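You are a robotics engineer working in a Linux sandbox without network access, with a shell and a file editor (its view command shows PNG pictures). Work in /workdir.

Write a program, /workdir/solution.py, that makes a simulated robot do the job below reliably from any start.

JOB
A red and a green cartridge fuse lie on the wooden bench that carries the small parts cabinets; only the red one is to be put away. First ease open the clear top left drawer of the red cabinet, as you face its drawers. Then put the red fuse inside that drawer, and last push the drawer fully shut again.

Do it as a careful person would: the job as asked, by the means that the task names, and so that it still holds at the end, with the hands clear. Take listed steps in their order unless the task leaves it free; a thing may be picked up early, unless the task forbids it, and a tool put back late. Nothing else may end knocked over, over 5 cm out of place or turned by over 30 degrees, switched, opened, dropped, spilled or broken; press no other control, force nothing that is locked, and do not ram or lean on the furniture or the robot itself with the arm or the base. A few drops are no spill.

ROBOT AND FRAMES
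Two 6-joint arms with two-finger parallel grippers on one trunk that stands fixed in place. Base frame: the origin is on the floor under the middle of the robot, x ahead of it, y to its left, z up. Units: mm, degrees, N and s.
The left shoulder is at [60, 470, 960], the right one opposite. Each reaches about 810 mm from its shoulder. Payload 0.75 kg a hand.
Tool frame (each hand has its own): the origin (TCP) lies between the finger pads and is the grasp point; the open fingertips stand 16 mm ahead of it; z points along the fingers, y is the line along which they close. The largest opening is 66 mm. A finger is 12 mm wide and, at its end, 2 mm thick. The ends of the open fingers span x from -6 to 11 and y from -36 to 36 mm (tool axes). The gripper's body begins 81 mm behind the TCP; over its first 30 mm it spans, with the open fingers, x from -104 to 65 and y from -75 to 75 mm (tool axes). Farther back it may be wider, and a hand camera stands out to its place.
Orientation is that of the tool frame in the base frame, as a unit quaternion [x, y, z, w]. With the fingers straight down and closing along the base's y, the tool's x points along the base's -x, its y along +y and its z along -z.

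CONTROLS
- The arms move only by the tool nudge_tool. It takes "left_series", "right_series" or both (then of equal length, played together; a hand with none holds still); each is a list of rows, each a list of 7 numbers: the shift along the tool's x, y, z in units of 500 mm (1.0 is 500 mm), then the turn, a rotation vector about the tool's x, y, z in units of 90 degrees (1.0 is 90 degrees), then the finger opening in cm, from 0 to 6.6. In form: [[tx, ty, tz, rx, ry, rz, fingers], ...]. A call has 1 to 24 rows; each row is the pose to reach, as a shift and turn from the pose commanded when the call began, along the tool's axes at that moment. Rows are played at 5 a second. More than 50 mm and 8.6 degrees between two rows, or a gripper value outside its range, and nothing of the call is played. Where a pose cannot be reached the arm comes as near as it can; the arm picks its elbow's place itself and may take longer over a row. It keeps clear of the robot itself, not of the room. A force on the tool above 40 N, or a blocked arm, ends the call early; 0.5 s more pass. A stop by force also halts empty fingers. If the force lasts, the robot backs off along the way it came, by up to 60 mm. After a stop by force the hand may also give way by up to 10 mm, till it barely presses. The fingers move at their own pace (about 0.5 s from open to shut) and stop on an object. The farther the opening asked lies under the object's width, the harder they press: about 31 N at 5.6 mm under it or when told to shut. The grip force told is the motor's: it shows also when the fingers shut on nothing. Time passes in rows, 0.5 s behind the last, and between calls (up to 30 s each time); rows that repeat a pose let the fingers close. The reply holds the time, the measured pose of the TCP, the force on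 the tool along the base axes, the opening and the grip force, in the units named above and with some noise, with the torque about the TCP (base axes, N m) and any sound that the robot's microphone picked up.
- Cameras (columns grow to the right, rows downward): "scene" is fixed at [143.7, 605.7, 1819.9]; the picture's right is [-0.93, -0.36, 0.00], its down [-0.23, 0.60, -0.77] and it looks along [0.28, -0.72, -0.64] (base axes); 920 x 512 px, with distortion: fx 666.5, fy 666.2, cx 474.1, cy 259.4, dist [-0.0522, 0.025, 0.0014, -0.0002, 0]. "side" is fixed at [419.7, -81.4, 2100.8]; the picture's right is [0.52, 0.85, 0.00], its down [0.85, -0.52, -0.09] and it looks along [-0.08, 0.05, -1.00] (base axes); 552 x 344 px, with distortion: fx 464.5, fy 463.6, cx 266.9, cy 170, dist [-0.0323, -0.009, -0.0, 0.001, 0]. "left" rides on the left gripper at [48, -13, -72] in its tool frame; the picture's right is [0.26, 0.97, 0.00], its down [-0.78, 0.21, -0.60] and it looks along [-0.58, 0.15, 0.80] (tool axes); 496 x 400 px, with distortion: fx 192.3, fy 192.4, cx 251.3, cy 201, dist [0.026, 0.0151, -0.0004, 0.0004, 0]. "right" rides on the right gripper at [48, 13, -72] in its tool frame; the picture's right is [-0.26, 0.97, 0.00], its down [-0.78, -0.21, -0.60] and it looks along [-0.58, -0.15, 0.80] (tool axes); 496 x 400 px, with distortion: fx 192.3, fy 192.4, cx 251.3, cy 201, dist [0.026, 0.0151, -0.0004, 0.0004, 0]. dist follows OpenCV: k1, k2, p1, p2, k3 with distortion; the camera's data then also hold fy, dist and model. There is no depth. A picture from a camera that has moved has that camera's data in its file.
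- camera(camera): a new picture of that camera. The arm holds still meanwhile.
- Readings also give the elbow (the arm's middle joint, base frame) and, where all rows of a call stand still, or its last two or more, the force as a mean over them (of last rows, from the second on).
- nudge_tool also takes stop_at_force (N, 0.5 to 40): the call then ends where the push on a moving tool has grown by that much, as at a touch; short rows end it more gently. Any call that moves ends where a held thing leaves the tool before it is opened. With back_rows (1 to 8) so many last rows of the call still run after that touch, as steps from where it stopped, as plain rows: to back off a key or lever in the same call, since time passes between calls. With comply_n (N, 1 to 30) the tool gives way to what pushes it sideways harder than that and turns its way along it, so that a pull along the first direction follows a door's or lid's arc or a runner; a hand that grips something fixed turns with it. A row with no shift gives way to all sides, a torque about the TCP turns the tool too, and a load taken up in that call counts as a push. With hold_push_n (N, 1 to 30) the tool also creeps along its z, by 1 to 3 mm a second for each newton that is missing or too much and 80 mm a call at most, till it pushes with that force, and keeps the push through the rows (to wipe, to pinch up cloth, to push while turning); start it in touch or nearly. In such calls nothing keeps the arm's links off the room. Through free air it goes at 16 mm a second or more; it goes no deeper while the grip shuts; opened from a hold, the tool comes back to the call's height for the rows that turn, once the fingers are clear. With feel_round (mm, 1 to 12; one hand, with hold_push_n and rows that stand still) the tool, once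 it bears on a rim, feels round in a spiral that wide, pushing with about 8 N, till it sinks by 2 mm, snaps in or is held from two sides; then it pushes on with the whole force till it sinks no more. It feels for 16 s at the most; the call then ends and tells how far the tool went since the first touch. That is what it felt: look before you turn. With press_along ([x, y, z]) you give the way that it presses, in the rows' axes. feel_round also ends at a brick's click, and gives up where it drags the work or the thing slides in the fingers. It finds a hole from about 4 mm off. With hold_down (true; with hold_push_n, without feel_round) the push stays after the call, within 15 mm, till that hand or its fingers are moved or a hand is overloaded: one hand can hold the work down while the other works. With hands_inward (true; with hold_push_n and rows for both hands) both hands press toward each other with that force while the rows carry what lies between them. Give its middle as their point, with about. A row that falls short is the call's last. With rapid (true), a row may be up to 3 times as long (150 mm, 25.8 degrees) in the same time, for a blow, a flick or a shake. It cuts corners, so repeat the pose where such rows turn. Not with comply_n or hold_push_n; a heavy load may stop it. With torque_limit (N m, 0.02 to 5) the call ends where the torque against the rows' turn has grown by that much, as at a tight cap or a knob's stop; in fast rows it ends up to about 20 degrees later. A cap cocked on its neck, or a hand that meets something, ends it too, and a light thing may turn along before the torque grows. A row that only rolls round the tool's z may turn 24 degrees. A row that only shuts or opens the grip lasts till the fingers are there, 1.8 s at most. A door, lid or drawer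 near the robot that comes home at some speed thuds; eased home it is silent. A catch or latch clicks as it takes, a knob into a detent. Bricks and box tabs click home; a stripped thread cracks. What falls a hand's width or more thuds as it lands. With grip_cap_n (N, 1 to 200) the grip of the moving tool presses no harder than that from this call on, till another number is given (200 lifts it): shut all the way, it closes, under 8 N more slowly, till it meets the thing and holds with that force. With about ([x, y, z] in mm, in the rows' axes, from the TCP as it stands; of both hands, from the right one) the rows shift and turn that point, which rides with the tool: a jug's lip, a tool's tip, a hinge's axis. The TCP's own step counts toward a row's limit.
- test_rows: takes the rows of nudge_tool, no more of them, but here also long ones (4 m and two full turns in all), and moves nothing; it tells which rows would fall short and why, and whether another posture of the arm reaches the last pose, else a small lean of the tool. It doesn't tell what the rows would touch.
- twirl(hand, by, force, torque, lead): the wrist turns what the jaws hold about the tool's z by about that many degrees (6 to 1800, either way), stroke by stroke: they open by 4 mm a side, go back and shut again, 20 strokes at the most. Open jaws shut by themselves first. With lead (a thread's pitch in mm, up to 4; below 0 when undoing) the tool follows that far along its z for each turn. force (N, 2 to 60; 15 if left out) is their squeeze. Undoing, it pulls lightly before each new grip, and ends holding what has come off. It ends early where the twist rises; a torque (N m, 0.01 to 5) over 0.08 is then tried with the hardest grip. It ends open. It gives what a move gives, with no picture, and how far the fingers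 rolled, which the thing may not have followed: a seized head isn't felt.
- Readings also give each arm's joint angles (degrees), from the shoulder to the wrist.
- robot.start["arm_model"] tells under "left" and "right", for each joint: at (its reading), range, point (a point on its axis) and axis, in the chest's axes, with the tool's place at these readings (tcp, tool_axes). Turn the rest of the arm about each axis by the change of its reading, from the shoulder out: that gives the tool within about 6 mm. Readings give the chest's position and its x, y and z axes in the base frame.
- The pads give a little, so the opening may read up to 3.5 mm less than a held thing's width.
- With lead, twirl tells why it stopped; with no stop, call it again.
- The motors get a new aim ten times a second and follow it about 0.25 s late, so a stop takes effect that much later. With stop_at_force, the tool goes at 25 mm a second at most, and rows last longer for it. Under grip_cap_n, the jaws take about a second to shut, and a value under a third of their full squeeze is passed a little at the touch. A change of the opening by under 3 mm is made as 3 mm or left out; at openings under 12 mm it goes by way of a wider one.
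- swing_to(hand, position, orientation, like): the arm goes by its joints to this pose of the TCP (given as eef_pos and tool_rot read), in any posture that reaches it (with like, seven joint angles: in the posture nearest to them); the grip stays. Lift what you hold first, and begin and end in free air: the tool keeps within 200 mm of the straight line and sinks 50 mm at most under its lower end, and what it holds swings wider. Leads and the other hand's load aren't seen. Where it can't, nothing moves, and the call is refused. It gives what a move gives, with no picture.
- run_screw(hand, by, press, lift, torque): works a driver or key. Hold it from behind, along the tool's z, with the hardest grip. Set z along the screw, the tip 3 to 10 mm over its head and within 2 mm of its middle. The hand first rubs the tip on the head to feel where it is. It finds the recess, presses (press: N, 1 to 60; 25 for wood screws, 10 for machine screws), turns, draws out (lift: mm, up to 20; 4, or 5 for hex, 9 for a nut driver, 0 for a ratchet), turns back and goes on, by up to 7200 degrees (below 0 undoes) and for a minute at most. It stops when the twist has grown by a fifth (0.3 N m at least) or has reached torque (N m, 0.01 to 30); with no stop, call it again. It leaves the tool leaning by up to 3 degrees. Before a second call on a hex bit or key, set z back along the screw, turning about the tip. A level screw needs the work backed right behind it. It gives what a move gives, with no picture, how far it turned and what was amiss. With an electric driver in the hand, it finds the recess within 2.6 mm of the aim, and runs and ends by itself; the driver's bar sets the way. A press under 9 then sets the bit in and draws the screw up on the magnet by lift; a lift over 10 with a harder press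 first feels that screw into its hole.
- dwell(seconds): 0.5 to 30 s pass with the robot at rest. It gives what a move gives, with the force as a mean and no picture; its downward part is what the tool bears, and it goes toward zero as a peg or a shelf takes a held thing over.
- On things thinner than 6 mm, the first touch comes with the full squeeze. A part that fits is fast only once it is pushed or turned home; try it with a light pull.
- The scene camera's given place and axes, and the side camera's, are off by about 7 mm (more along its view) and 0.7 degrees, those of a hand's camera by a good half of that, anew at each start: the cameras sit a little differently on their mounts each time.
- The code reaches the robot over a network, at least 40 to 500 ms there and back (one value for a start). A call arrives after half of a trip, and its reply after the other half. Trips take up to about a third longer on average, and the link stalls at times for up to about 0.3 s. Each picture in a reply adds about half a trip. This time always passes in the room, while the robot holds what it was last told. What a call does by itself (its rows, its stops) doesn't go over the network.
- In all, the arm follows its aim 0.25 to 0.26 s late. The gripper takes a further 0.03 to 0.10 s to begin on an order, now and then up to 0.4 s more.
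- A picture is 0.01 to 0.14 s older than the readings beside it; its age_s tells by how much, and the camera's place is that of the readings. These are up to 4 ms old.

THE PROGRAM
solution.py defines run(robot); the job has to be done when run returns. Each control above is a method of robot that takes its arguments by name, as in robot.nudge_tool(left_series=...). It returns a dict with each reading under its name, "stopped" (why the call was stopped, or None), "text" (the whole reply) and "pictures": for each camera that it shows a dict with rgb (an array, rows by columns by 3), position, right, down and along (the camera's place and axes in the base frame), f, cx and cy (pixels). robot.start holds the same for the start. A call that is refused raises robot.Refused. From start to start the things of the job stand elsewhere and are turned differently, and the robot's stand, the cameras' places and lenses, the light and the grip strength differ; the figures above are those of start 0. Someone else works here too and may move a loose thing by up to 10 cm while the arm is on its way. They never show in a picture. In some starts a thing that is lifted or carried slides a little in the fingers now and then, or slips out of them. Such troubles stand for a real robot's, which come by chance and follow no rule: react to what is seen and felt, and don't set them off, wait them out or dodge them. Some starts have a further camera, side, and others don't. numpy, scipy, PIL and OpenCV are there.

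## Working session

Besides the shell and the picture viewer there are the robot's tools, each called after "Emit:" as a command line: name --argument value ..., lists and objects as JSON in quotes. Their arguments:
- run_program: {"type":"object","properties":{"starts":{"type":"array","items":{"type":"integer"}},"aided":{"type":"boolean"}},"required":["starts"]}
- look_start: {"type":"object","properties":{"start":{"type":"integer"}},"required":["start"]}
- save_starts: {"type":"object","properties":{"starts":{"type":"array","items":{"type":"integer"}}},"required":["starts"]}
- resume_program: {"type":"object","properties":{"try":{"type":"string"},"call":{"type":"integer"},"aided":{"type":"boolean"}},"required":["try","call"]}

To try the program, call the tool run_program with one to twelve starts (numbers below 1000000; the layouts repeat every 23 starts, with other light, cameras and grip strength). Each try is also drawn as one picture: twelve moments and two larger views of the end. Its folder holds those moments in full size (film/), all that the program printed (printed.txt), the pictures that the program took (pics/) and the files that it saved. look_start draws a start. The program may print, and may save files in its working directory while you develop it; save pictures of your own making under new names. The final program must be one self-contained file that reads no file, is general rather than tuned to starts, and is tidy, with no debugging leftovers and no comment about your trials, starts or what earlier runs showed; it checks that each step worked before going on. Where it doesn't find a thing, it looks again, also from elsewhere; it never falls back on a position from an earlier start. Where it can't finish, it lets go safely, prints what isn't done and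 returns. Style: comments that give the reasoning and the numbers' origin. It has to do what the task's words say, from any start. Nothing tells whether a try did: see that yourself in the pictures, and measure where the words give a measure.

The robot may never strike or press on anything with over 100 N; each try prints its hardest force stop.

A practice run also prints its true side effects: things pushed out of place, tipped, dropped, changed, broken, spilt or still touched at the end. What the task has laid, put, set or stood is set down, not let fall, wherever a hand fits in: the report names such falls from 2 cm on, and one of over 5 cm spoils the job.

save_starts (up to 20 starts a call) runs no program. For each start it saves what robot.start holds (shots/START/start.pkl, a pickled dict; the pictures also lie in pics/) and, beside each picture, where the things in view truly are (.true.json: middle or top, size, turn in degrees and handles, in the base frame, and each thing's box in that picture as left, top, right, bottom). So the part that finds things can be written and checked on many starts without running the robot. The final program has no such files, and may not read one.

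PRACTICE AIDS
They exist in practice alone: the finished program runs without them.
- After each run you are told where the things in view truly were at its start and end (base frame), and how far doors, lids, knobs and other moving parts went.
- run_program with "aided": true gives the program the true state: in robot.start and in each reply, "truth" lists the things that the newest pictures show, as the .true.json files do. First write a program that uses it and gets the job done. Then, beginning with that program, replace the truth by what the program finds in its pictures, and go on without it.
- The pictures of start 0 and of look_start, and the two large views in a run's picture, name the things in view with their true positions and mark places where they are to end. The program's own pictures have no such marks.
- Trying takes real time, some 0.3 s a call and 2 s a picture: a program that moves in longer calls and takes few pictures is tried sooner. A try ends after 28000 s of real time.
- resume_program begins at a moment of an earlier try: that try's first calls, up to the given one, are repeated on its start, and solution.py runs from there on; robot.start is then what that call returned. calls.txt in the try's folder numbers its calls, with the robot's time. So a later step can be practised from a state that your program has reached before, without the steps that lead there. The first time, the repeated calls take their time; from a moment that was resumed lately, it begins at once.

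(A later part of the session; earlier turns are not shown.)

Emit:
run_program --starts '[1022,2003,2008,2010,2011,2020,2023,2005]'

```text
start 1022: the program ran to its end; ended at 171 s after 68 calls; force stops 0; side effects: none; picture: runs/026_start1022/film.png
truly, at the start (base frame, mm): top left connector cabinet drawer middle [563.0, -5.0, 1108.0], slid to 0.0 (shut 0.0, open 125.0); cartridge fuse middle [373.0, 25.0, 870.0], turned 70.0 degrees; top left terminal cabinet drawer middle [563.0, 445.0, 1108.0], slid to 0.0 (shut 0.0, open 125.0); second left terminal cabinet drawer middle [563.0, 445.0, 1035.0], slid to 0.0 (shut 0.0, open 125.0); top second terminal cabinet drawer middle [563.0, 348.0, 1108.0], slid to 0.0 (shut 0.0, open 125.0); wire nut middle [545.0, 366.0, 1030.0], turned 5.0 degrees; second second terminal cabinet drawer middle [563.0, 348.0, 1035.0], slid to 0.0 (shut 0.0, open 125.0); top right connector cabinet drawer middle [563.0, -296.0, 1108.0], slid to 0.0 (shut 0.0, open 125.0); third left terminal cabinet drawer middle [563.0, 445.0, 962.0], slid to 0.0 (shut 0.0, open 125.0); second right connector cabinet drawer middle [563.0, -296.0, 1035.0], slid to 0.0 (shut 0.0, open 125.0); top third terminal cabinet drawer middle [563.0, 251.0, 1108.0], slid to 0.0 (shut 0.0, open 125.0); third second terminal cabinet drawer middle [563.0, 348.0, 962.0], slid to 0.0 (shut 0.0, open 125.0); wire nut middle [557.0, 234.0, 1103.0], turned -3.0 degrees; second third terminal cabinet drawer middle [563.0, 251.0, 1035.0], slid to 0.0 (shut 0.0, open 125.0); wire nut middle [551.0, 234.0, 1030.0], turned -1.0 degrees; third right connector cabinet drawer middle [563.0, -296.0, 962.0], slid to 0.0 (shut 0.0, open 125.0)
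truly, at the end (base frame, mm): top left connector cabinet drawer middle [563.0, -5.0, 1108.0], slid to -0.0 (shut 0.0, open 125.0); cartridge fuse middle [558.0, 4.0, 1101.0], turned 6.0 degrees; top left terminal cabinet drawer middle [563.0, 445.0, 1108.0], slid to 0.0 (shut 0.0, open 125.0); second left terminal cabinet drawer middle [563.0, 445.0, 1035.0], slid to 0.0 (shut 0.0, open 125.0); top second terminal cabinet drawer middle [563.0, 348.0, 1108.0], slid to 0.0 (shut 0.0, open 125.0); wire nut middle [545.0, 366.0, 1030.0], turned 5.0 degrees; second second terminal cabinet drawer middle [563.0, 348.0, 1035.0], slid to 0.0 (shut 0.0, open 125.0); top right connector cabinet drawer middle [563.0, -296.0, 1108.0], slid to 0.0 (shut 0.0, open 125.0); wire nut middle [547.0, -313.0, 1030.0], turned -4.0 degrees; third left terminal cabinet drawer middle [563.0, 445.0, 962.0], slid to 0.0 (shut 0.0, open 125.0); second right connector cabinet drawer middle [563.0, -296.0, 1035.0], slid to 0.0 (shut 0.0, open 125.0); top third terminal cabinet drawer middle [563.0, 251.0, 1108.0], slid to 0.0 (shut 0.0, open 125.0); third second terminal cabinet drawer middle [563.0, 348.0, 962.0], slid to 0.0 (shut 0.0, open 125.0); wire nut middle [557.0, 234.0, 1103.0], turned -3.0 degrees; second third terminal cabinet drawer middle [563.0, 251.0, 1035.0], slid to 0.0 (shut 0.0, open 125.0); wire nut middle [551.0, 234.0, 1030.0], turned -1.0 degrees
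truly, parts that move: top left connector cabinet drawer slides from 0 (shut) to 125 (open) mm: 0 at the start, 0 to 122.7 on the way, -0 at the end; top left terminal cabinet drawer slides from 0 (shut) to 125 (open) mm: 0 at the start, 0 to 0 on the way, 0 at the end; second left terminal cabinet drawer slides from 0 (shut) to 125 (open) mm: 0 at the start, 0 to 0 on the way, 0 at the end; top second terminal cabinet drawer slides from 0 (shut) to 125 (open) mm: 0 at the start, 0 to 0 on the way, 0 at the end; second second terminal cabinet drawer slides from 0 (shut) to 125 (open) mm: 0 at the start, 0 to 0 on the way, 0 at the end; top right connector cabinet drawer slides from 0 (shut) to 125 (open) mm: 0 at the start, 0 to 0 on the way, 0 at the end; third left terminal cabinet drawer slides from 0 (shut) to 125 (open) mm: 0 at the start, 0 to 0 on the way, 0 at the end; second right connector cabinet drawer slides from 0 (shut) to 125 (open) mm: 0 at the start, 0 to 0 on the way, 0 at the end
  SOUND heard: click [-21.   0.  -0.]

start 2003: the program ran to its end; ended at 170 s after 62 calls; force stops 0; side effects: none; picture: runs/026_start2003/film.png
truly, at the start (base frame, mm): top left connector cabinet drawer middle [613.0, -55.0, 1108.0], slid to 0.0 (shut 0.0, open 125.0); cartridge fuse middle [448.0, -62.0, 870.0], turned -166.0 degrees; top left terminal cabinet drawer middle [613.0, 395.0, 1108.0], slid to 0.0 (shut 0.0, open 125.0); wire nut middle [601.0, -363.0, 1103.0], turned 2.0 degrees; top right connector cabinet drawer middle [613.0, -346.0, 1108.0], slid to 0.0 (shut 0.0, open 125.0); second left terminal cabinet drawer middle [613.0, 395.0, 1035.0], slid to 0.0 (shut 0.0, open 125.0); wire nut middle [597.0, -363.0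, 1030.0], turned -4.0 degrees; wire nut middle [595.0, 316.0, 1030.0], turned 5.0 degrees; top second terminal cabinet drawer middle [613.0, 298.0, 1108.0], slid to 0.0 (shut 0.0, open 125.0); second right connector cabinet drawer middle [613.0, -346.0, 1035.0], slid to 0.0 (shut 0.0, open 125.0); second second terminal cabinet drawer middle [613.0, 298.0, 1035.0], slid to 0.0 (shut 0.0, open 125.0); third left terminal cabinet drawer middle [613.0, 395.0, 962.0], slid to 0.0 (shut 0.0, open 125.0); top third connector cabinet drawer middle [613.0, -249.0, 1108.0], slid to 0.0 (shut 0.0, open 125.0); third right connector cabinet drawer middle [613.0, -346.0, 962.0], slid to 0.0 (shut 0.0, open 125.0); third second terminal cabinet drawer middle [613.0, 298.0, 962.0], slid to 0.0 (shut 0.0, open 125.0); second third connector cabinet drawer middle [613.0, -249.0, 1035.0], slid to 0.0 (shut 0.0, open 125.0)
truly, at the end (base frame, mm): top left connector cabinet drawer middle [613.0, -55.0, 1108.0], slid to -0.0 (shut 0.0, open 125.0); cartridge fuse middle [612.0, -76.0, 1101.0], turned -173.0 degrees; top left terminal cabinet drawer middle [613.0, 395.0, 1108.0], slid to 0.0 (shut 0.0, open 125.0); top right connector cabinet drawer middle [613.0, -346.0, 1108.0], slid to 0.0 (shut 0.0, open 125.0); second left terminal cabinet drawer middle [613.0, 395.0, 1035.0], slid to 0.0 (shut 0.0, open 125.0); wire nut middle [595.0, 316.0, 1030.0], turned 5.0 degrees; top second terminal cabinet drawer middle [613.0, 298.0, 1108.0], slid to 0.0 (shut 0.0, open 125.0); second right connector cabinet drawer middle [613.0, -346.0, 1035.0], slid to 0.0 (shut 0.0, open 125.0); second second terminal cabinet drawer middle [613.0, 298.0, 1035.0], slid to 0.0 (shut 0.0, open 125.0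); third left terminal cabinet drawer middle [613.0, 395.0, 962.0], slid to 0.0 (shut 0.0, open 125.0); top third connector cabinet drawer middle [613.0, -249.0, 1108.0], slid to 0.0 (shut 0.0, open 125.0); third right connector cabinet drawer middle [613.0, -346.0, 962.0], slid to 0.0 (shut 0.0, open 125.0); third second terminal cabinet drawer middle [613.0, 298.0, 962.0], slid to 0.0 (shut 0.0, open 125.0); second third connector cabinet drawer middle [613.0, -249.0, 1035.0], slid to 0.0 (shut 0.0, open 125.0); top third terminal cabinet drawer middle [613.0, 201.0, 1108.0], slid to 0.0 (shut 0.0, open 125.0); bottom left terminal cabinet drawer middle [613.0, 395.0, 889.0], slid to 0.0 (shut 0.0, open 125.0)
truly, parts that move: top left connector cabinet drawer slides from 0 (shut) to 125 (open) mm: 0 at the start, 0 to 122.1 on the way, -0 at the end; top left terminal cabinet drawer slides from 0 (shut) to 125 (open) mm: 0 at the start, 0 to 0 on the way, 0 at the end; top right connector cabinet drawer slides from 0 (shut) to 125 (open) mm: 0 at the start, 0 to 0 on the way, 0 at the end; second left terminal cabinet drawer slides from 0 (shut) to 125 (open) mm: 0 at the start, 0 to 0 on the way, 0 at the end; top second terminal cabinet drawer slides from 0 (shut) to 125 (open) mm: 0 at the start, 0 to 0 on the way, 0 at the end; second right connector cabinet drawer slides from 0 (shut) to 125 (open) mm: 0 at the start, 0 to 0 on the way, 0 at the end; second second terminal cabinet drawer slides from 0 (shut) to 125 (open) mm: 0 at the start, 0 to 0 on the way, 0 at the end; third left terminal cabinet drawer slides from 0 (shut) to 125 (open) mm: 0 at the start, 0 to 0 on the way, 0 at the end
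  SOUND heard: click [-19.   1.  -1.]

start 2008: the program ran to its end; ended at 158 s after 62 calls; force stops 0; side effects: none; picture: runs/026_start2008/film.png
truly, at the start (base frame, mm): top left connector cabinet drawer middle [613.0, -5.0, 1108.0], slid to 0.0 (shut 0.0, open 125.0); cartridge fuse middle [394.0, 128.0, 870.0], turned 64.0 degrees; top left terminal cabinet drawer middle [613.0, 445.0, 1108.0], slid to 0.0 (shut 0.0, open 125.0); second left terminal cabinet drawer middle [613.0, 445.0, 1035.0], slid to 0.0 (shut 0.0, open 125.0); wire nut middle [595.0, 366.0, 1030.0], turned 5.0 degrees; top second terminal cabinet drawer middle [613.0, 348.0, 1108.0], slid to 0.0 (shut 0.0, open 125.0); wire nut middle [601.0, -313.0, 1103.0], turned 2.0 degrees; second second terminal cabinet drawer middle [613.0, 348.0, 1035.0], slid to 0.0 (shut 0.0, open 125.0); top right connector cabinet drawer middle [613.0, -296.0, 1108.0], slid to 0.0 (shut 0.0, open 125.0); wire nut middle [612.0, 331.0, 1030.0], turned -2.0 degrees; third left terminal cabinet drawer middle [613.0, 445.0, 962.0], slid to 0.0 (shut 0.0, open 125.0); second right connector cabinet drawer middle [613.0, -296.0, 1035.0], slid to 0.0 (shut 0.0, open 125.0); top third terminal cabinet drawer middle [613.0, 251.0, 1108.0], slid to 0.0 (shut 0.0, open 125.0); wire nut middle [601.0, 331.0, 957.0], turned 1.0 degrees; third second terminal cabinet drawer middle [613.0, 348.0, 962.0], slid to 0.0 (shut 0.0, open 125.0); second third terminal cabinet drawer middle [613.0, 251.0, 1035.0], slid to 0.0 (shut 0.0, open 125.0)
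truly, at the end (base frame, mm): top left connector cabinet drawer middle [613.0, -5.0, 1108.0], slid to -0.0 (shut 0.0, open 125.0); cartridge fuse middle [617.0, 0.0, 1101.0], turned 25.0 degrees; top left terminal cabinet drawer middle [613.0, 445.0, 1108.0], slid to 0.0 (shut 0.0, open 125.0); second left terminal cabinet drawer middle [613.0, 445.0, 1035.0], slid to 0.0 (shut 0.0, open 125.0); wire nut middle [595.0, 366.0, 1030.0], turned 5.0 degrees; top second terminal cabinet drawer middle [613.0, 348.0, 1108.0], slid to 0.0 (shut 0.0, open 125.0); wire nut middle [601.0, -313.0, 1103.0], turned 2.0 degrees; second second terminal cabinet drawer middle [613.0, 348.0, 1035.0], slid to 0.0 (shut 0.0, open 125.0); top right connector cabinet drawer middle [613.0, -296.0, 1108.0], slid to 0.0 (shut 0.0, open 125.0); wire nut middle [612.0, 331.0, 1030.0], turned -2.0 degrees; third left terminal cabinet drawer middle [613.0, 445.0, 962.0], slid to 0.0 (shut 0.0, open 125.0); second right connector cabinet drawer middle [613.0, -296.0, 1035.0], slid to 0.0 (shut 0.0, open 125.0); top third terminal cabinet drawer middle [613.0, 251.0, 1108.0], slid to 0.0 (shut 0.0, open 125.0); wire nut middle [601.0, 331.0, 957.0], turned 1.0 degrees; third second terminal cabinet drawer middle [613.0, 348.0, 962.0], slid to 0.0 (shut 0.0, open 125.0); second third terminal cabinet drawer middle [613.0, 251.0, 1035.0], slid to 0.0 (shut 0.0, open 125.0)
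truly, parts that move: top left connector cabinet drawer slides from 0 (shut) to 125 (open) mm: 0 at the start, 0 to 124.8 on the way, -0 at the end; top left terminal cabinet drawer slides from 0 (shut) to 125 (open) mm: 0 at the start, 0 to 0 on the way, 0 at the end; second left terminal cabinet drawer slides from 0 (shut) to 125 (open) mm: 0 at the start, 0 to 0 on the way, 0 at the end; top second terminal cabinet drawer slides from 0 (shut) to 125 (open) mm: 0 at the start, 0 to 0 on the way, 0 at the end; second second terminal cabinet drawer slides from 0 (shut) to 125 (open) mm: 0 at the start, 0 to 0 on the way, 0 at the end; top right connector cabinet drawer slides from 0 (shut) to 125 (open) mm: 0 at the start, 0 to 0 on the way, 0 at the end; third left terminal cabinet drawer slides from 0 (shut) to 125 (open) mm: 0 at the start, 0 to 0 on the way, 0 at the end; second right connector cabinet drawer slides from 0 (shut) to 125 (open) mm: 0 at the start, 0 to 0 on the way, 0 at the end
  SOUND heard: click [-23.   0.  -1.]

start 2010: the program ran to its end; ended at 150 s after 64 calls; force stops 0; side effects: none; picture: runs/026_start2010/film.png
truly, at the start (base frame, mm): top left connector cabinet drawer middle [613.0, -5.0, 1108.0], slid to 0.0 (shut 0.0, open 125.0); cartridge fuse middle [415.0, -6.0, 870.0], turned -22.0 degrees; top left terminal cabinet drawer middle [613.0, 445.0, 1108.0], slid to 0.0 (shut 0.0, open 125.0); second left terminal cabinet drawer middle [613.0, 445.0, 1035.0], slid to 0.0 (shut 0.0, open 125.0); top second terminal cabinet drawer middle [613.0, 348.0, 1108.0], slid to 0.0 (shut 0.0, open 125.0); wire nut middle [595.0, 366.0, 1030.0], turned 5.0 degrees; wire nut middle [601.0, -313.0, 1103.0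], turned 2.0 degrees; second second terminal cabinet drawer middle [613.0, 348.0, 1035.0], slid to 0.0 (shut 0.0, open 125.0); wire nut middle [597.0, -313.0, 1030.0], turned -4.0 degrees; top right connector cabinet drawer middle [613.0, -296.0, 1108.0], slid to 0.0 (shut 0.0, open 125.0); wire nut middle [612.0, 331.0, 1030.0], turned -2.0 degrees; third left terminal cabinet drawer middle [613.0, 445.0, 962.0], slid to 0.0 (shut 0.0, open 125.0); second right connector cabinet drawer middle [613.0, -296.0, 1035.0], slid to 0.0 (shut 0.0, open 125.0); top third terminal cabinet drawer middle [613.0, 251.0, 1108.0], slid to 0.0 (shut 0.0, open 125.0); third second terminal cabinet drawer middle [613.0, 348.0, 962.0], slid to 0.0 (shut 0.0, open 125.0); second third terminal cabinet drawer middle [613.0, 251.0, 1035.0], slid to 0.0 (shut 0.0, open 125.0)
truly, at the end (base frame, mm): top left connector cabinet drawer middle [613.0, -5.0, 1108.0], slid to -0.0 (shut 0.0, open 125.0); cartridge fuse middle [615.0, -16.0, 1101.0], turned -18.0 degrees; top left connector cabinet drawer inside top [615.0, -5.0, 1091.0], turned -90.0 degrees; top left terminal cabinet drawer middle [613.0, 445.0, 1108.0], slid to 0.0 (shut 0.0, open 125.0); second left terminal cabinet drawer middle [613.0, 445.0, 1035.0], slid to 0.0 (shut 0.0, open 125.0); top second terminal cabinet drawer middle [613.0, 348.0, 1108.0], slid to 0.0 (shut 0.0, open 125.0); second second terminal cabinet drawer middle [613.0, 348.0, 1035.0], slid to 0.0 (shut 0.0, open 125.0); top right connector cabinet drawer middle [613.0, -296.0, 1108.0], slid to 0.0 (shut 0.0, open 125.0); third left terminal cabinet drawer middle [613.0, 445.0, 962.0], slid to 0.0 (shut 0.0, open 125.0); second right connector cabinet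 drawer middle [613.0, -296.0, 1035.0], slid to 0.0 (shut 0.0, open 125.0); top third terminal cabinet drawer middle [613.0, 251.0, 1108.0], slid to 0.0 (shut 0.0, open 125.0); third second terminal cabinet drawer middle [613.0, 348.0, 962.0], slid to 0.0 (shut 0.0, open 125.0); second third terminal cabinet drawer middle [613.0, 251.0, 1035.0], slid to 0.0 (shut 0.0, open 125.0); third right connector cabinet drawer middle [613.0, -296.0, 962.0], slid to 0.0 (shut 0.0, open 125.0); bottom left terminal cabinet drawer middle [613.0, 445.0, 889.0], slid to 0.0 (shut 0.0, open 125.0); top third connector cabinet drawer middle [613.0, -199.0, 1108.0], slid to 0.0 (shut 0.0, open 125.0)
truly, parts that move: top left connector cabinet drawer slides from 0 (shut) to 125 (open) mm: 0 at the start, 0 to 124.8 on the way, -0 at the end; top left terminal cabinet drawer slides from 0 (shut) to 125 (open) mm: 0 at the start, 0 to 0 on the way, 0 at the end; second left terminal cabinet drawer slides from 0 (shut) to 125 (open) mm: 0 at the start, 0 to 0 on the way, 0 at the end; top second terminal cabinet drawer slides from 0 (shut) to 125 (open) mm: 0 at the start, 0 to 0 on the way, 0 at the end; second second terminal cabinet drawer slides from 0 (shut) to 125 (open) mm: 0 at the start, 0 to 0 on the way, 0 at the end; top right connector cabinet drawer slides from 0 (shut) to 125 (open) mm: 0 at the start, 0 to 0 on the way, 0 at the end; third left terminal cabinet drawer slides from 0 (shut) to 125 (open) mm: 0 at the start, 0 to 0 on the way, 0 at the end; second right connector cabinet drawer slides from 0 (shut) to 125 (open) mm: 0 at the start, 0 to 0 on the way, 0 at the end
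  SOUND heard: click [-21.   1.   0.]

start 2011: the program ran to its end; ended at 187 s after 67 calls; force stops 0; side effects: none; picture: runs/026_start2011/film.png
truly, at the start (base frame, mm): top left connector cabinet drawer middle [563.0, -5.0, 1108.0], slid to 0.0 (shut 0.0, open 125.0); cartridge fuse middle [373.0, 25.0, 870.0], turned 70.0 degrees; top left terminal cabinet drawer middle [563.0, 445.0, 1108.0], slid to 0.0 (shut 0.0, open 125.0); second left terminal cabinet drawer middle [563.0, 445.0, 1035.0], slid to 0.0 (shut 0.0, open 125.0); top second terminal cabinet drawer middle [563.0, 348.0, 1108.0], slid to 0.0 (shut 0.0, open 125.0); wire nut middle [545.0, 366.0, 1030.0], turned 5.0 degrees; second second terminal cabinet drawer middle [563.0, 348.0, 1035.0], slid to 0.0 (shut 0.0, open 125.0); top right connector cabinet drawer middle [563.0, -296.0, 1108.0], slid to 0.0 (shut 0.0, open 125.0); third left terminal cabinet drawer middle [563.0, 445.0, 962.0], slid to 0.0 (shut 0.0, open 125.0); second right connector cabinet drawer middle [563.0, -296.0, 1035.0], slid to 0.0 (shut 0.0, open 125.0); top third terminal cabinet drawer middle [563.0, 251.0, 1108.0], slid to 0.0 (shut 0.0, open 125.0); third second terminal cabinet drawer middle [563.0, 348.0, 962.0], slid to 0.0 (shut 0.0, open 125.0); second third terminal cabinet drawer middle [563.0, 251.0, 1035.0], slid to 0.0 (shut 0.0, open 125.0); wire nut middle [551.0, 234.0, 1030.0], turned -1.0 degrees; third right connector cabinet drawer middle [563.0, -296.0, 962.0], slid to 0.0 (shut 0.0, open 125.0); bottom left terminal cabinet drawer middle [563.0, 445.0, 889.0], slid to 0.0 (shut 0.0, open 125.0)
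truly, at the end (base frame, mm): top left connector cabinet drawer middle [563.0, -5.0, 1108.0], slid to -0.0 (shut 0.0, open 125.0); cartridge fuse middle [557.0, 5.0, 1101.0], turned 7.0 degrees; top left terminal cabinet drawer middle [563.0, 445.0, 1108.0], slid to 0.0 (shut 0.0, open 125.0); second left terminal cabinet drawer middle [563.0, 445.0, 1035.0], slid to 0.0 (shut 0.0, open 125.0); top second terminal cabinet drawer middle [563.0, 348.0, 1108.0], slid to 0.0 (shut 0.0, open 125.0); wire nut middle [545.0, 366.0, 1030.0], turned 5.0 degrees; second second terminal cabinet drawer middle [563.0, 348.0, 1035.0], slid to 0.0 (shut 0.0, open 125.0); top right connector cabinet drawer middle [563.0, -296.0, 1108.0], slid to 0.0 (shut 0.0, open 125.0); third left terminal cabinet drawer middle [563.0, 445.0, 962.0], slid to 0.0 (shut 0.0, open 125.0); second right connector cabinet drawer middle [563.0, -296.0, 1035.0], slid to 0.0 (shut 0.0, open 125.0); top third terminal cabinet drawer middle [563.0, 251.0, 1108.0], slid to 0.0 (shut 0.0, open 125.0); third second terminal cabinet drawer middle [563.0, 348.0, 962.0], slid to 0.0 (shut 0.0, open 125.0); second third terminal cabinet drawer middle [563.0, 251.0, 1035.0], slid to 0.0 (shut 0.0, open 125.0); wire nut middle [551.0, 234.0, 1030.0], turned -1.0 degrees; third right connector cabinet drawer middle [563.0, -296.0, 962.0], slid to 0.0 (shut 0.0, open 125.0); bottom left terminal cabinet drawer middle [563.0, 445.0, 889.0], slid to 0.0 (shut 0.0, open 125.0)
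truly, parts that move: top left connector cabinet drawer slides from 0 (shut) to 125 (open) mm: 0 at the start, 0 to 122.9 on the way, -0 at the end; top left terminal cabinet drawer slides from 0 (shut) to 125 (open) mm: 0 at the start, 0 to 0 on the way, 0 at the end; second left terminal cabinet drawer slides from 0 (shut) to 125 (open) mm: 0 at the start, 0 to 0 on the way, 0 at the end; top second terminal cabinet drawer slides from 0 (shut) to 125 (open) mm: 0 at the start, 0 to 0 on the way, 0 at the end; second second terminal cabinet drawer slides from 0 (shut) to 125 (open) mm: 0 at the start, 0 to 0 on the way, 0 at the end; top right connector cabinet drawer slides from 0 (shut) to 125 (open) mm: 0 at the start, 0 to 0 on the way, 0 at the end; third left terminal cabinet drawer slides from 0 (shut) to 125 (open) mm: 0 at the start, 0 to 0 on the way, 0 at the end; second right connector cabinet drawer slides from 0 (shut) to 125 (open) mm: 0 at the start, 0 to 0 on the way, 0 at the end
  SOUND heard: click [-23.   1.  -3.]

start 2020: the program ran to its end; ended at 250 s after 107 calls; force stops 2, the hardest at 40 N; side effects: none; picture: runs/026_start2020/film.png
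truly, at the start (base frame, mm): top left connector cabinet drawer middle [663.0, -55.0, 1108.0], slid to 0.0 (shut 0.0, open 125.0); cartridge fuse middle [418.0, 192.0, 870.0], turned 93.0 degrees; cartridge fuse middle [490.0, 365.0, 870.0], turned -180.0 degrees; wire nut middle [651.0, -363.0, 1103.0], turned 2.0 degrees; top left terminal cabinet drawer middle [663.0, 395.0, 1108.0], slid to 0.0 (shut 0.0, open 125.0); wire nut middle [653.0, -328.0, 1103.0], turned 3.0 degrees; wire nut middle [647.0, -363.0, 1030.0], turned -4.0 degrees; top right connector cabinet drawer middle [663.0, -346.0, 1108.0], slid to 0.0 (shut 0.0, open 125.0); second left terminal cabinet drawer middle [663.0, 395.0, 1035.0], slid to 0.0 (shut 0.0, open 125.0); wire nut middle [645.0, 316.0, 1030.0], turned 5.0 degrees; second right connector cabinet drawer middle [663.0, -346.0, 1035.0], slid to 0.0 (shut 0.0, open 125.0); top second terminal cabinet drawer middle [663.0, 298.0, 1108.0], slid to 0.0 (shut 0.0, open 125.0); wire nut middle [660.0, -329.0, 1030.0], turned -5.0 degrees; third left terminal cabinet drawer middle [663.0, 395.0, 962.0], slid to 0.0 (shut 0.0, open 125.0); second second terminal cabinet drawer middle [663.0, 298.0, 1035.0], slid to 0.0 (shut 0.0, open 125.0); top third connector cabinet drawer middle [663.0, -249.0, 1108.0], slid to 0.0 (shut 0.0, open 125.0)
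truly, at the end (base frame, mm): top left connector cabinet drawer middle [663.0, -55.0, 1108.0], slid to -0.0 (shut 0.0, open 125.0); cartridge fuse middle [653.0, -48.0, 1101.0], turned 1.0 degrees; cartridge fuse middle [490.0, 365.0, 870.0], turned -180.0 degrees; top left terminal cabinet drawer middle [663.0, 395.0, 1108.0], slid to 0.0 (shut 0.0, open 125.0); top right connector cabinet drawer middle [663.0, -346.0, 1108.0], slid to 0.0 (shut 0.0, open 125.0); second left terminal cabinet drawer middle [663.0, 395.0, 1035.0], slid to 0.0 (shut 0.0, open 125.0); second right connector cabinet drawer middle [663.0, -346.0, 1035.0], slid to 0.0 (shut 0.0, open 125.0); top second terminal cabinet drawer middle [663.0, 298.0, 1108.0], slid to 0.0 (shut 0.0, open 125.0); third left terminal cabinet drawer middle [663.0, 395.0, 962.0], slid to 0.0 (shut 0.0, open 125.0); second second terminal cabinet drawer middle [663.0, 298.0, 1035.0], slid to 0.0 (shut 0.0, open 125.0); top third connector cabinet drawer middle [663.0, -249.0, 1108.0], slid to 0.0 (shut 0.0, open 125.0); third right connector cabinet drawer middle [663.0, -346.0, 962.0], slid to 0.0 (shut 0.0, open 125.0); second third connector cabinet drawer middle [663.0, -249.0, 1035.0], slid to 0.0 (shut 0.0, open 125.0); third second terminal cabinet drawer middle [663.0, 298.0, 962.0], slid to 0.0 (shut 0.0, open 125.0)
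truly, parts that move: top left connector cabinet drawer slides from 0 (shut) to 125 (open) mm: 0 at the start, 0 to 120.8 on the way, -0 at the end; top left terminal cabinet drawer slides from 0 (shut) to 125 (open) mm: 0 at the start, 0 to 0 on the way, 0 at the end; top right connector cabinet drawer slides from 0 (shut) to 125 (open) mm: 0 at the start, 0 to 0 on the way, 0 at the end; second left terminal cabinet drawer slides from 0 (shut) to 125 (open) mm: 0 at the start, 0 to 0 on the way, 0 at the end; second right connector cabinet drawer slides from 0 (shut) to 125 (open) mm: 0 at the start, 0 to 0 on the way, 0 at the end; top second terminal cabinet drawer slides from 0 (shut) to 125 (open) mm: 0 at the start, 0 to 0 on the way, 0 at the end; third left terminal cabinet drawer slides from 0 (shut) to 125 (open) mm: 0 at the start, 0 to 0 on the way, 0 at the end; second second terminal cabinet drawer slides from 0 (shut) to 125 (open) mm: 0 at the start, 0 to 0 on the way, 0 at the end
  STOPPED stopped in row 3 (left hand): the force on the tool passed its limit at 40 N (the readings are from after the stop); the commanded pose is now the measured one [-144.  170. -192.]
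  SOUND heard: click [-20.  -1.   0.]
  STOPPED stopped in row 4 (right hand): the force on the tool passed its limit at 40 N (the readings are from after the stop); the commanded pose is now the measured one [-18.  -0.   2.]

start 2023: the program ran to its end; ended at 220 s after 94 calls; force stops 0; side effects: none; picture: runs/026_start2023/film.png
truly, at the start (base frame, mm): top left connector cabinet drawer middle [613.0, -55.0, 1108.0], slid to 0.0 (shut 0.0, open 125.0); cartridge fuse middle [496.0, 50.0, 870.0], turned 56.0 degrees; wire nut middle [601.0, -363.0, 1103.0], turned 2.0 degrees; top left terminal cabinet drawer middle [613.0, 395.0, 1108.0], slid to 0.0 (shut 0.0, open 125.0); top right connector cabinet drawer middle [613.0, -346.0, 1108.0], slid to 0.0 (shut 0.0, open 125.0); wire nut middle [597.0, -363.0, 1030.0], turned -4.0 degrees; second left terminal cabinet drawer middle [613.0, 395.0, 1035.0], slid to 0.0 (shut 0.0, open 125.0); wire nut middle [595.0, 316.0, 1030.0], turned 5.0 degrees; second right connector cabinet drawer middle [613.0, -346.0, 1035.0], slid to 0.0 (shut 0.0, open 125.0); top second terminal cabinet drawer middle [613.0, 298.0, 1108.0], slid to 0.0 (shut 0.0, open 125.0); third left terminal cabinet drawer middle [613.0, 395.0, 962.0], slid to 0.0 (shut 0.0, open 125.0); second second terminal cabinet drawer middle [613.0, 298.0, 1035.0], slid to 0.0 (shut 0.0, open 125.0); top third connector cabinet drawer middle [613.0, -249.0, 1108.0], slid to 0.0 (shut 0.0, open 125.0); third right connector cabinet drawer middle [613.0, -346.0, 962.0], slid to 0.0 (shut 0.0, open 125.0); second third connector cabinet drawer middle [613.0, -249.0, 1035.0], slid to 0.0 (shut 0.0, open 125.0); wire nut middle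 [600.0, -232.0, 1030.0], turned 2.0 degrees
truly, at the end (base frame, mm): top left connector cabinet drawer middle [613.0, -55.0, 1108.0], slid to -0.0 (shut 0.0, open 125.0); cartridge fuse middle [604.0, -46.0, 1101.0], turned 4.0 degrees; top left terminal cabinet drawer middle [613.0, 395.0, 1108.0], slid to 0.0 (shut 0.0, open 125.0); top right connector cabinet drawer middle [613.0, -346.0, 1108.0], slid to 0.0 (shut 0.0, open 125.0); second left terminal cabinet drawer middle [613.0, 395.0, 1035.0], slid to 0.0 (shut 0.0, open 125.0); wire nut middle [595.0, 316.0, 1030.0], turned 5.0 degrees; second right connector cabinet drawer middle [613.0, -346.0, 1035.0], slid to 0.0 (shut 0.0, open 125.0); top second terminal cabinet drawer middle [613.0, 298.0, 1108.0], slid to 0.0 (shut 0.0, open 125.0); third left terminal cabinet drawer middle [613.0, 395.0, 962.0], slid to 0.0 (shut 0.0, open 125.0); second second terminal cabinet drawer middle [613.0, 298.0, 1035.0], slid to 0.0 (shut 0.0, open 125.0); top third connector cabinet drawer middle [613.0, -249.0, 1108.0], slid to 0.0 (shut 0.0, open 125.0); third right connector cabinet drawer middle [613.0, -346.0, 962.0], slid to 0.0 (shut 0.0, open 125.0); second third connector cabinet drawer middle [613.0, -249.0, 1035.0], slid to 0.0 (shut 0.0, open 125.0); third second terminal cabinet drawer middle [613.0, 298.0, 962.0], slid to 0.0 (shut 0.0, open 125.0); top third terminal cabinet drawer middle [613.0, 201.0, 1108.0], slid to 0.0 (shut 0.0, open 125.0); bottom left terminal cabinet drawer middle [613.0, 395.0, 889.0], slid to 0.0 (shut 0.0, open 125.0)
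truly, parts that move: top left connector cabinet drawer slides from 0 (shut) to 125 (open) mm: 0 at the start, 0 to 120 on the way, -0 at the end; top left terminal cabinet drawer slides from 0 (shut) to 125 (open) mm: 0 at the start, 0 to 0 on the way, 0 at the end; top right connector cabinet drawer slides from 0 (shut) to 125 (open) mm: 0 at the start, 0 to 0 on the way, 0 at the end; second left terminal cabinet drawer slides from 0 (shut) to 125 (open) mm: 0 at the start, 0 to 0 on the way, 0 at the end; second right connector cabinet drawer slides from 0 (shut) to 125 (open) mm: 0 at the start, 0 to 0 on the way, 0 at the end; top second terminal cabinet drawer slides from 0 (shut) to 125 (open) mm: 0 at the start, 0 to 0 on the way, 0 at the end; third left terminal cabinet drawer slides from 0 (shut) to 125 (open) mm: 0 at the start, 0 to 0 on the way, 0 at the end; second second terminal cabinet drawer slides from 0 (shut) to 125 (open) mm: 0 at the start, 0 to 0 on the way, 0 at the end
  SOUND heard: click [-21.   0.   0.]

start 2005: the program ran to its end; ended at 152 s after 64 calls; force stops 0; side effects: none; picture: runs/026_start2005/film.png
truly, at the start (base frame, mm): top left connector cabinet drawer middle [563.0, -5.0, 1108.0], slid to 0.0 (shut 0.0, open 125.0); cartridge fuse middle [340.0, -60.0, 870.0], turned 26.0 degrees; top left terminal cabinet drawer middle [563.0, 445.0, 1108.0], slid to 0.0 (shut 0.0, open 125.0); second left terminal cabinet drawer middle [563.0, 445.0, 1035.0], slid to 0.0 (shut 0.0, open 125.0); top second terminal cabinet drawer middle [563.0, 348.0, 1108.0], slid to 0.0 (shut 0.0, open 125.0); wire nut middle [545.0, 366.0, 1030.0], turned 5.0 degrees; second second terminal cabinet drawer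 middle [563.0, 348.0, 1035.0], slid to 0.0 (shut 0.0, open 125.0); top right connector cabinet drawer middle [563.0, -296.0, 1108.0], slid to 0.0 (shut 0.0, open 125.0); wire nut middle [562.0, 331.0, 1030.0], turned -2.0 degrees; third left terminal cabinet drawer middle [563.0, 445.0, 962.0], slid to 0.0 (shut 0.0, open 125.0); second right connector cabinet drawer middle [563.0, -296.0, 1035.0], slid to 0.0 (shut 0.0, open 125.0); top third terminal cabinet drawer middle [563.0, 251.0, 1108.0], slid to 0.0 (shut 0.0, open 125.0); third second terminal cabinet drawer middle [563.0, 348.0, 962.0], slid to 0.0 (shut 0.0, open 125.0); second third terminal cabinet drawer middle [563.0, 251.0, 1035.0], slid to 0.0 (shut 0.0, open 125.0); wire nut middle [551.0, 234.0, 1030.0], turned -1.0 degrees; third right connector cabinet drawer middle [563.0, -296.0, 962.0], slid to 0.0 (shut 0.0, open 125.0)
truly, at the end (base frame, mm): top left connector cabinet drawer middle [563.0, -5.0, 1108.0], slid to -0.0 (shut 0.0, open 125.0); cartridge fuse middle [559.0, 3.0, 1101.0], turned 6.0 degrees; top left terminal cabinet drawer middle [563.0, 445.0, 1108.0], slid to 0.0 (shut 0.0, open 125.0); second left terminal cabinet drawer middle [563.0, 445.0, 1035.0], slid to 0.0 (shut 0.0, open 125.0); top second terminal cabinet drawer middle [563.0, 348.0, 1108.0], slid to 0.0 (shut 0.0, open 125.0); wire nut middle [545.0, 366.0, 1030.0], turned 5.0 degrees; second second terminal cabinet drawer middle [563.0, 348.0, 1035.0], slid to 0.0 (shut 0.0, open 125.0); top right connector cabinet drawer middle [563.0, -296.0, 1108.0], slid to 0.0 (shut 0.0, open 125.0); wire nut middle [562.0, 331.0, 1030.0], turned -2.0 degrees; third left terminal cabinet drawer middle [563.0, 445.0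, 962.0], slid to 0.0 (shut 0.0, open 125.0); second right connector cabinet drawer middle [563.0, -296.0, 1035.0], slid to 0.0 (shut 0.0, open 125.0); top third terminal cabinet drawer middle [563.0, 251.0, 1108.0], slid to 0.0 (shut 0.0, open 125.0); third second terminal cabinet drawer middle [563.0, 348.0, 962.0], slid to 0.0 (shut 0.0, open 125.0); second third terminal cabinet drawer middle [563.0, 251.0, 1035.0], slid to 0.0 (shut 0.0, open 125.0); wire nut middle [551.0, 234.0, 1030.0], turned -1.0 degrees; third right connector cabinet drawer middle [563.0, -296.0, 962.0], slid to 0.0 (shut 0.0, open 125.0)
truly, parts that move: top left connector cabinet drawer slides from 0 (shut) to 125 (open) mm: 0 at the start, 0 to 122.4 on the way, -0 at the end; top left terminal cabinet drawer slides from 0 (shut) to 125 (open) mm: 0 at the start, 0 to 0 on the way, 0 at the end; second left terminal cabinet drawer slides from 0 (shut) to 125 (open) mm: 0 at the start, 0 to 0 on the way, 0 at the end; top second terminal cabinet drawer slides from 0 (shut) to 125 (open) mm: 0 at the start, 0 to 0 on the way, 0 at the end; second second terminal cabinet drawer slides from 0 (shut) to 125 (open) mm: 0 at the start, 0 to 0 on the way, 0 at the end; top right connector cabinet drawer slides from 0 (shut) to 125 (open) mm: 0 at the start, 0 to 0 on the way, 0 at the end; third left terminal cabinet drawer slides from 0 (shut) to 125 (open) mm: 0 at the start, 0 to 0 on the way, 0 at the end; second right connector cabinet drawer slides from 0 (shut) to 125 (open) mm: 0 at the start, 0 to 0 on the way, 0 at the end
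  SOUND heard: click [-20.  -1.   1.]
```

```bash
cd /workdir/runs; grep -n -B4 -A4 "STOPPED" 026_start2020/debug.txt | cut -c1-210; for d in 026_*; do echo $d; grep -B1 "  travel" $d/debug.txt | cut -c1-60 | tail -1; grep "  down\|  gap\|drawer plan" $d/debug.txt | tail -3 | cut -c1-130; done
```

```text
44-  look 7 left None at [-146.2  168.2 -197.6] jump [0. 0. 0.] [0. 0. 0.] off [ 0.9  0.2  0.4 -0.7 -0.4 -2. ]
45-  hold 16.6 (array([2.1, 0.4, 9.7]), array([55.2, -0.3, 14.2])) [(1.0, 0.95, True)]
46-= relay to [-118.9  134.4 -244.2] [45.3 14.4  0. ]
47-    route 3 gaps 20 20 44 bend 7 dq [  2.8 -22.4  27.3 -10.  -36.2  42.4] minx -146
48:  STOPPED stopped in row 3 (left hand): the force on the tool passed its limit a [-144.2  169.9 -191.8] [-11.2  13.7  -2. ] [-47.1 -25.8  20.2  12.4 109.   46.3]
49-  look 8 left None at [-145.4  170.4 -195.3] jump [0. 0. 0.] [0. 0. 0.] off [ 0.9  0.2  0.4 -0.7 -0.4 -2. ]
50-    route 3 gaps 26 26 44 bend 4 dq [  2.3 -20.1  23.7  -9.1 -33.7  39.5] minx -145
51-  look 9 left 53 at [-118.2  133.1 -130.1] jump [ 4.2 -1.8 -1.7] [-0.8  0.2 -0.3] off [ 1.2  0.4  0.1 -1.6 -0.7 -1.3]
52-  hold 16.6 (array([2.6, 0.1, 8.5]), array([55.2, -0.3, 14.3])) [(1.0, 0.88, True)]
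--
111-    move 6 [-19.2  -1.2  -0.6] err [ 0.9 -1.3 -1. ] [-1.  1. -1.] F [ 0.   1.2 -3.3] bend 53
112-    move 6 [-17.6  -2.3  -0.1] err [ 1.3 -1.9 -0.1] [-1.  1. -1.] F [-4.2 -5.9 -3.4] bend 53
113-    move 6 [-17.7  -1.2   2. ] err [ 0.1 -1.3  2. ] [-1.  1. -1.] F [-4.4 -5.1 -3.3] bend 52
114-    move 6 [-17.5  -0.9   2.3] err [-0.9 -0.7  2. ] [-1.  1. -1.] F [-13.6 -13.9  -5.4] bend 52
115:  STOPPED stopped in row 4 (right hand): the force on the tool passed its limit  [-17.7  -0.3   2.1] [-0.6  3.1  1. ] [  53.7  -43.3   51.9  -97.    53.2 -168.8]
116-  look 20 right 95 at [-18.3  -1.9   4. ] jump [-0.3 -0.5  0.9] [ 0.1 -0.1 -0. ] off [ 0.5  1.  -1.9  1.7  1.9 -0.4]
117-  gap -0.7074274898043882 True True
118-    move 10 [-68.9  -0.2   1.1] err [ 0.1 -0.2  1.1] [ 1. -1.  1.] F [5.2 8.1 0.3] bend 63
119-    route 1 gaps 36 35 214 bend 6 dq [-58.5 -48.4  16.2  99.3  50.9 164.4] minx -283
026_start1022
  travel 2.4555350009525796 122.36856052581982 2.6
  drawer plan right [-48.9   5.9  -6.2] [ 6.3 45.4  0.7] cost 49 gap 3.2 strain 0.0 fall 8.3
  down [-1.7 -1.1 -4. ]
  gap 1.0158213129868159 True True
026_start2003
  travel 2.156134574423959 122.03542491252642 2.6
  drawer plan right [-49.8   6.1  -9.7] [ 7.  41.2 -0.7] cost 24 gap 3.9 strain 0.0 fall 4.9
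  down [-0.6 -1.7 -0. ]
  gap -1.1251333078282073 True True
026_start2005
  travel 2.5582605301567014 122.41077159842604 2.6
  drawer plan right [-49.5   4.8  -7.7] [ 4.8 45.   0.5] cost 44 gap 3.4 strain 0.0 fall 7.0
  down [-0.9 -0.8 -1.8]
  gap -0.2020724494540218 True True
026_start2008
  travel 2.2759735578210893 120.81897216152504 2.6
  drawer plan right [-50.    5.9   1.5] [ 9.1 53.1  0.5] cost 184 gap 0.3 strain 0.4 fall 14.6
  down [-0.4 -1.8  0.5]
  gap 3.123926014786889 True True
026_start2010
  travel 3.129115827026453 122.48186385666259 2.5
  drawer plan left [-45.6  -8.5  -2.2] [-11.7  52.1  -0.8] cost 277 gap -0.3 strain 1.7 fall 15.1
  down [-2.1 -1.2 -3. ]
  gap -0.2712904672401919 True True
026_start2011
  travel 1.998841248946917 122.5331248834218 2.5
  drawer plan right [-53.3   6.7  -5.5] [ 6.2 43.4  3.8] cost 47 gap 2.6 strain 0.0 fall 7.8
  down [-0.2 -0.3  1.2]
  gap 2.3672056489513125 True True
026_start2020
  travel 3.0985991437946723 121.33950164347334 2.9
  drawer plan right [-56.5   4.4  -2. ] [ 4.8 45.8  4.6] cost 135 gap 1.4 strain 0.3 fall 14.9
  down [ 1.9 -0.5 -2. ]
  gap -0.7074274898043882 True True
026_start2023
  travel 2.7072879032684227 120.09817116866327 2.5
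  drawer plan right [-48.4   4.6  -8.4] [ 4.6 43.   0.7] cost 29 gap 3.7 strain 0.0 fall 5.5
  down [-0.3  0.6 -1.1]
  gap -0.12708004731979372 True True
```

```bash
cd /workdir/runs; for d in 026_*; do echo $d $(grep -A8 "== open_drawer" $d/debug.txt | grep -c look) ; sed -n '/== open_drawer/,/  travel/p' $d/debug.txt | grep "move" | cut -c1-90; done; cmp /workdir/solution.py 026_start2020/solution.py && echo same
```

```text
026_start1022 2
    move 12 [-47.1   0.5  -1.1] err [-0.1  0.5 -1.1] [-1.  1. -1.] F [ 4.8 14.1  1.8] bend
    move 7 [-21.5  -0.3   2.3] err [ 0.  -0.4  1.9] [-1.  1. -1.] F [ -4.6 -11.4  -4.4] be
    move 7 [-133.2    1.8    2.3] err [-2.8  1.8  2.3] [ 1. -1.  1.] F [-1.   0.1  0.1] be
    move 3 [-143.8    2.     2.2] err [-1.4  1.9  2.2] [ 1. -1.  1.] F [0.9 3.3 0.3] bend 
026_start2003 2
    move 12 [-47.6  -0.2  -1.4] err [-0.6 -0.3 -1.3] [-1.  1. -1.] F [-3.9 -6.6 -3.5] bend
    move 7 [-21.2   0.2  -0.6] err [ 0.3  0.1 -0.8] [-1.  1. -1.] F [-2.9 -4.1 -3.9] bend 
    move 7 [-131.     2.     1.6] err [-0.8  1.9  1.6] [ 1. -1.  1.] F [ 3.2 12.1  2.4] be
    move 3 [-143.2    2.2    1.9] err [-1.   2.3  1.9] [ 1. -1.  1.] F [2.1 8.3 1.4] bend 
026_start2005 2
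    move 12 [-46.7   0.8  -0.7] err [ 0.3  0.8 -0.7] [-1.  1. -1.] F [-0.8 -0.7 -0.8] bend
    move 7 [-21.6   0.2  -1.3] err [-0.1  0.2 -1.2] [-1.  1. -1.] F [ 3.6  7.3 -1.8] bend 
    move 7 [-132.1    1.8    1.5] err [-1.5  1.8  1.5] [ 1. -1.  1.] F [2.1 5.3 0.3] bend 
    move 3 [-144.     2.2    1.5] err [-1.4  2.2  1.5] [ 1. -1.  1.] F [3.7 9.6 1.8] bend 
026_start2008 2
    move 12 [-47.2   0.1  -2. ] err [-0.2  0.1 -2.1] [-1.  1. -1.] F [ 7.9 19.   0.9] bend
    move 7 [-21.3  -0.7  -1.7] err [ 0.3 -0.7 -1.7] [-1.  1. -1.] F [ 1.8  3.6 -1.9] bend 
    move 7 [-129.8   -0.2    1.3] err [ 0.5 -0.2  1.3] [ 1. -1.  1.] F [ 2.9  4.6 -0.5] be
    move 3 [-142.1   -0.3    1.3] err [ 0.2 -0.3  1.3] [ 1. -1.  1.] F [-0.5 -2.3 -0.3] be
026_start2010 3
    move 12 [-47.4   0.5   0.5] err [-0.4  0.6  0.5] [ 1.  1. -1.] F [ 0.1 -2.1 -0.7] bend
    move 7 [-22.1  -0.9  -0.2] err [-0.7 -0.9 -0.2] [ 1.  1. -1.] F [  6.9 -15.5   0.9] be
    move 7 [-132.2   -0.9    0.8] err [-1.1 -0.9  0.8] [-1. -1.  1.] F [-0.2  4.9 -0.2] be
    move 3 [-144.6   -0.9    0.7] err [-1.5 -0.9  0.7] [-1. -1.  1.] F [ 1.1 -3.7  0.1] be
026_start2011 2
    move 12 [-47.7   0.6   0.2] err [-0.7  0.6  0.2] [-1.  1. -1.] F [ 2.6  5.3 -0.7] bend
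    move 7 [-21.   -0.5   0.1] err [ 0.5 -0.6 -0.4] [-1.  1. -1.] F [-3.1 -6.7 -3.8] bend 
    move 7 [-131.8    1.3    2.7] err [-1.8  1.2  2.7] [ 1. -1.  1.] F [0.3 2.3 0.5] bend 
    move 3 [-143.5    1.4    2.9] err [-1.6  1.3  2.9] [ 1. -1.  1.] F [ 0.6  0.8 -0.7] be
026_start2020 2
    move 12 [-47.1   0.2  -1.3] err [-0.1  0.2 -1.3] [-1.  1. -1.] F [-5.7 -7.9 -4.6] bend
    move 7 [-22.1   1.   -1.6] err [-0.6  1.  -1.6] [-1.  1. -1.] F [-0.7  0.7 -3.1] bend 
    move 7 [-131.7    0.     1.6] err [-0.7  0.   1.6] [ 1. -1.  1.] F [ 2.9  7.8 -0.1] be
    move 3 [-143.4   -0.1    1.6] err [-0.4 -0.1  1.6] [ 1. -1.  1.] F [3.5 6.1 1. ] bend 
026_start2023 2
    move 12 [-46.7  -0.1  -1.1] err [ 0.4 -0.1 -1.1] [-1.  1. -1.] F [-0.8 -0.7 -2.1] bend
    move 7 [-21.7  -0.2  -0.2] err [-0.2 -0.2 -0.2] [-1.  1. -1.] F [-1.9 -3.1 -3.7] bend 
    move 7 [-130.2    0.6    1.3] err [0.5 0.6 1.3] [ 1. -1.  1.] F [ 2.   5.2 -0.2] bend 
    move 3 [-141.8    0.6    1.4] err [0.9 0.6 1.4] [ 1. -1.  1.] F [ 1.8  4.2 -0.2] bend 
same
```

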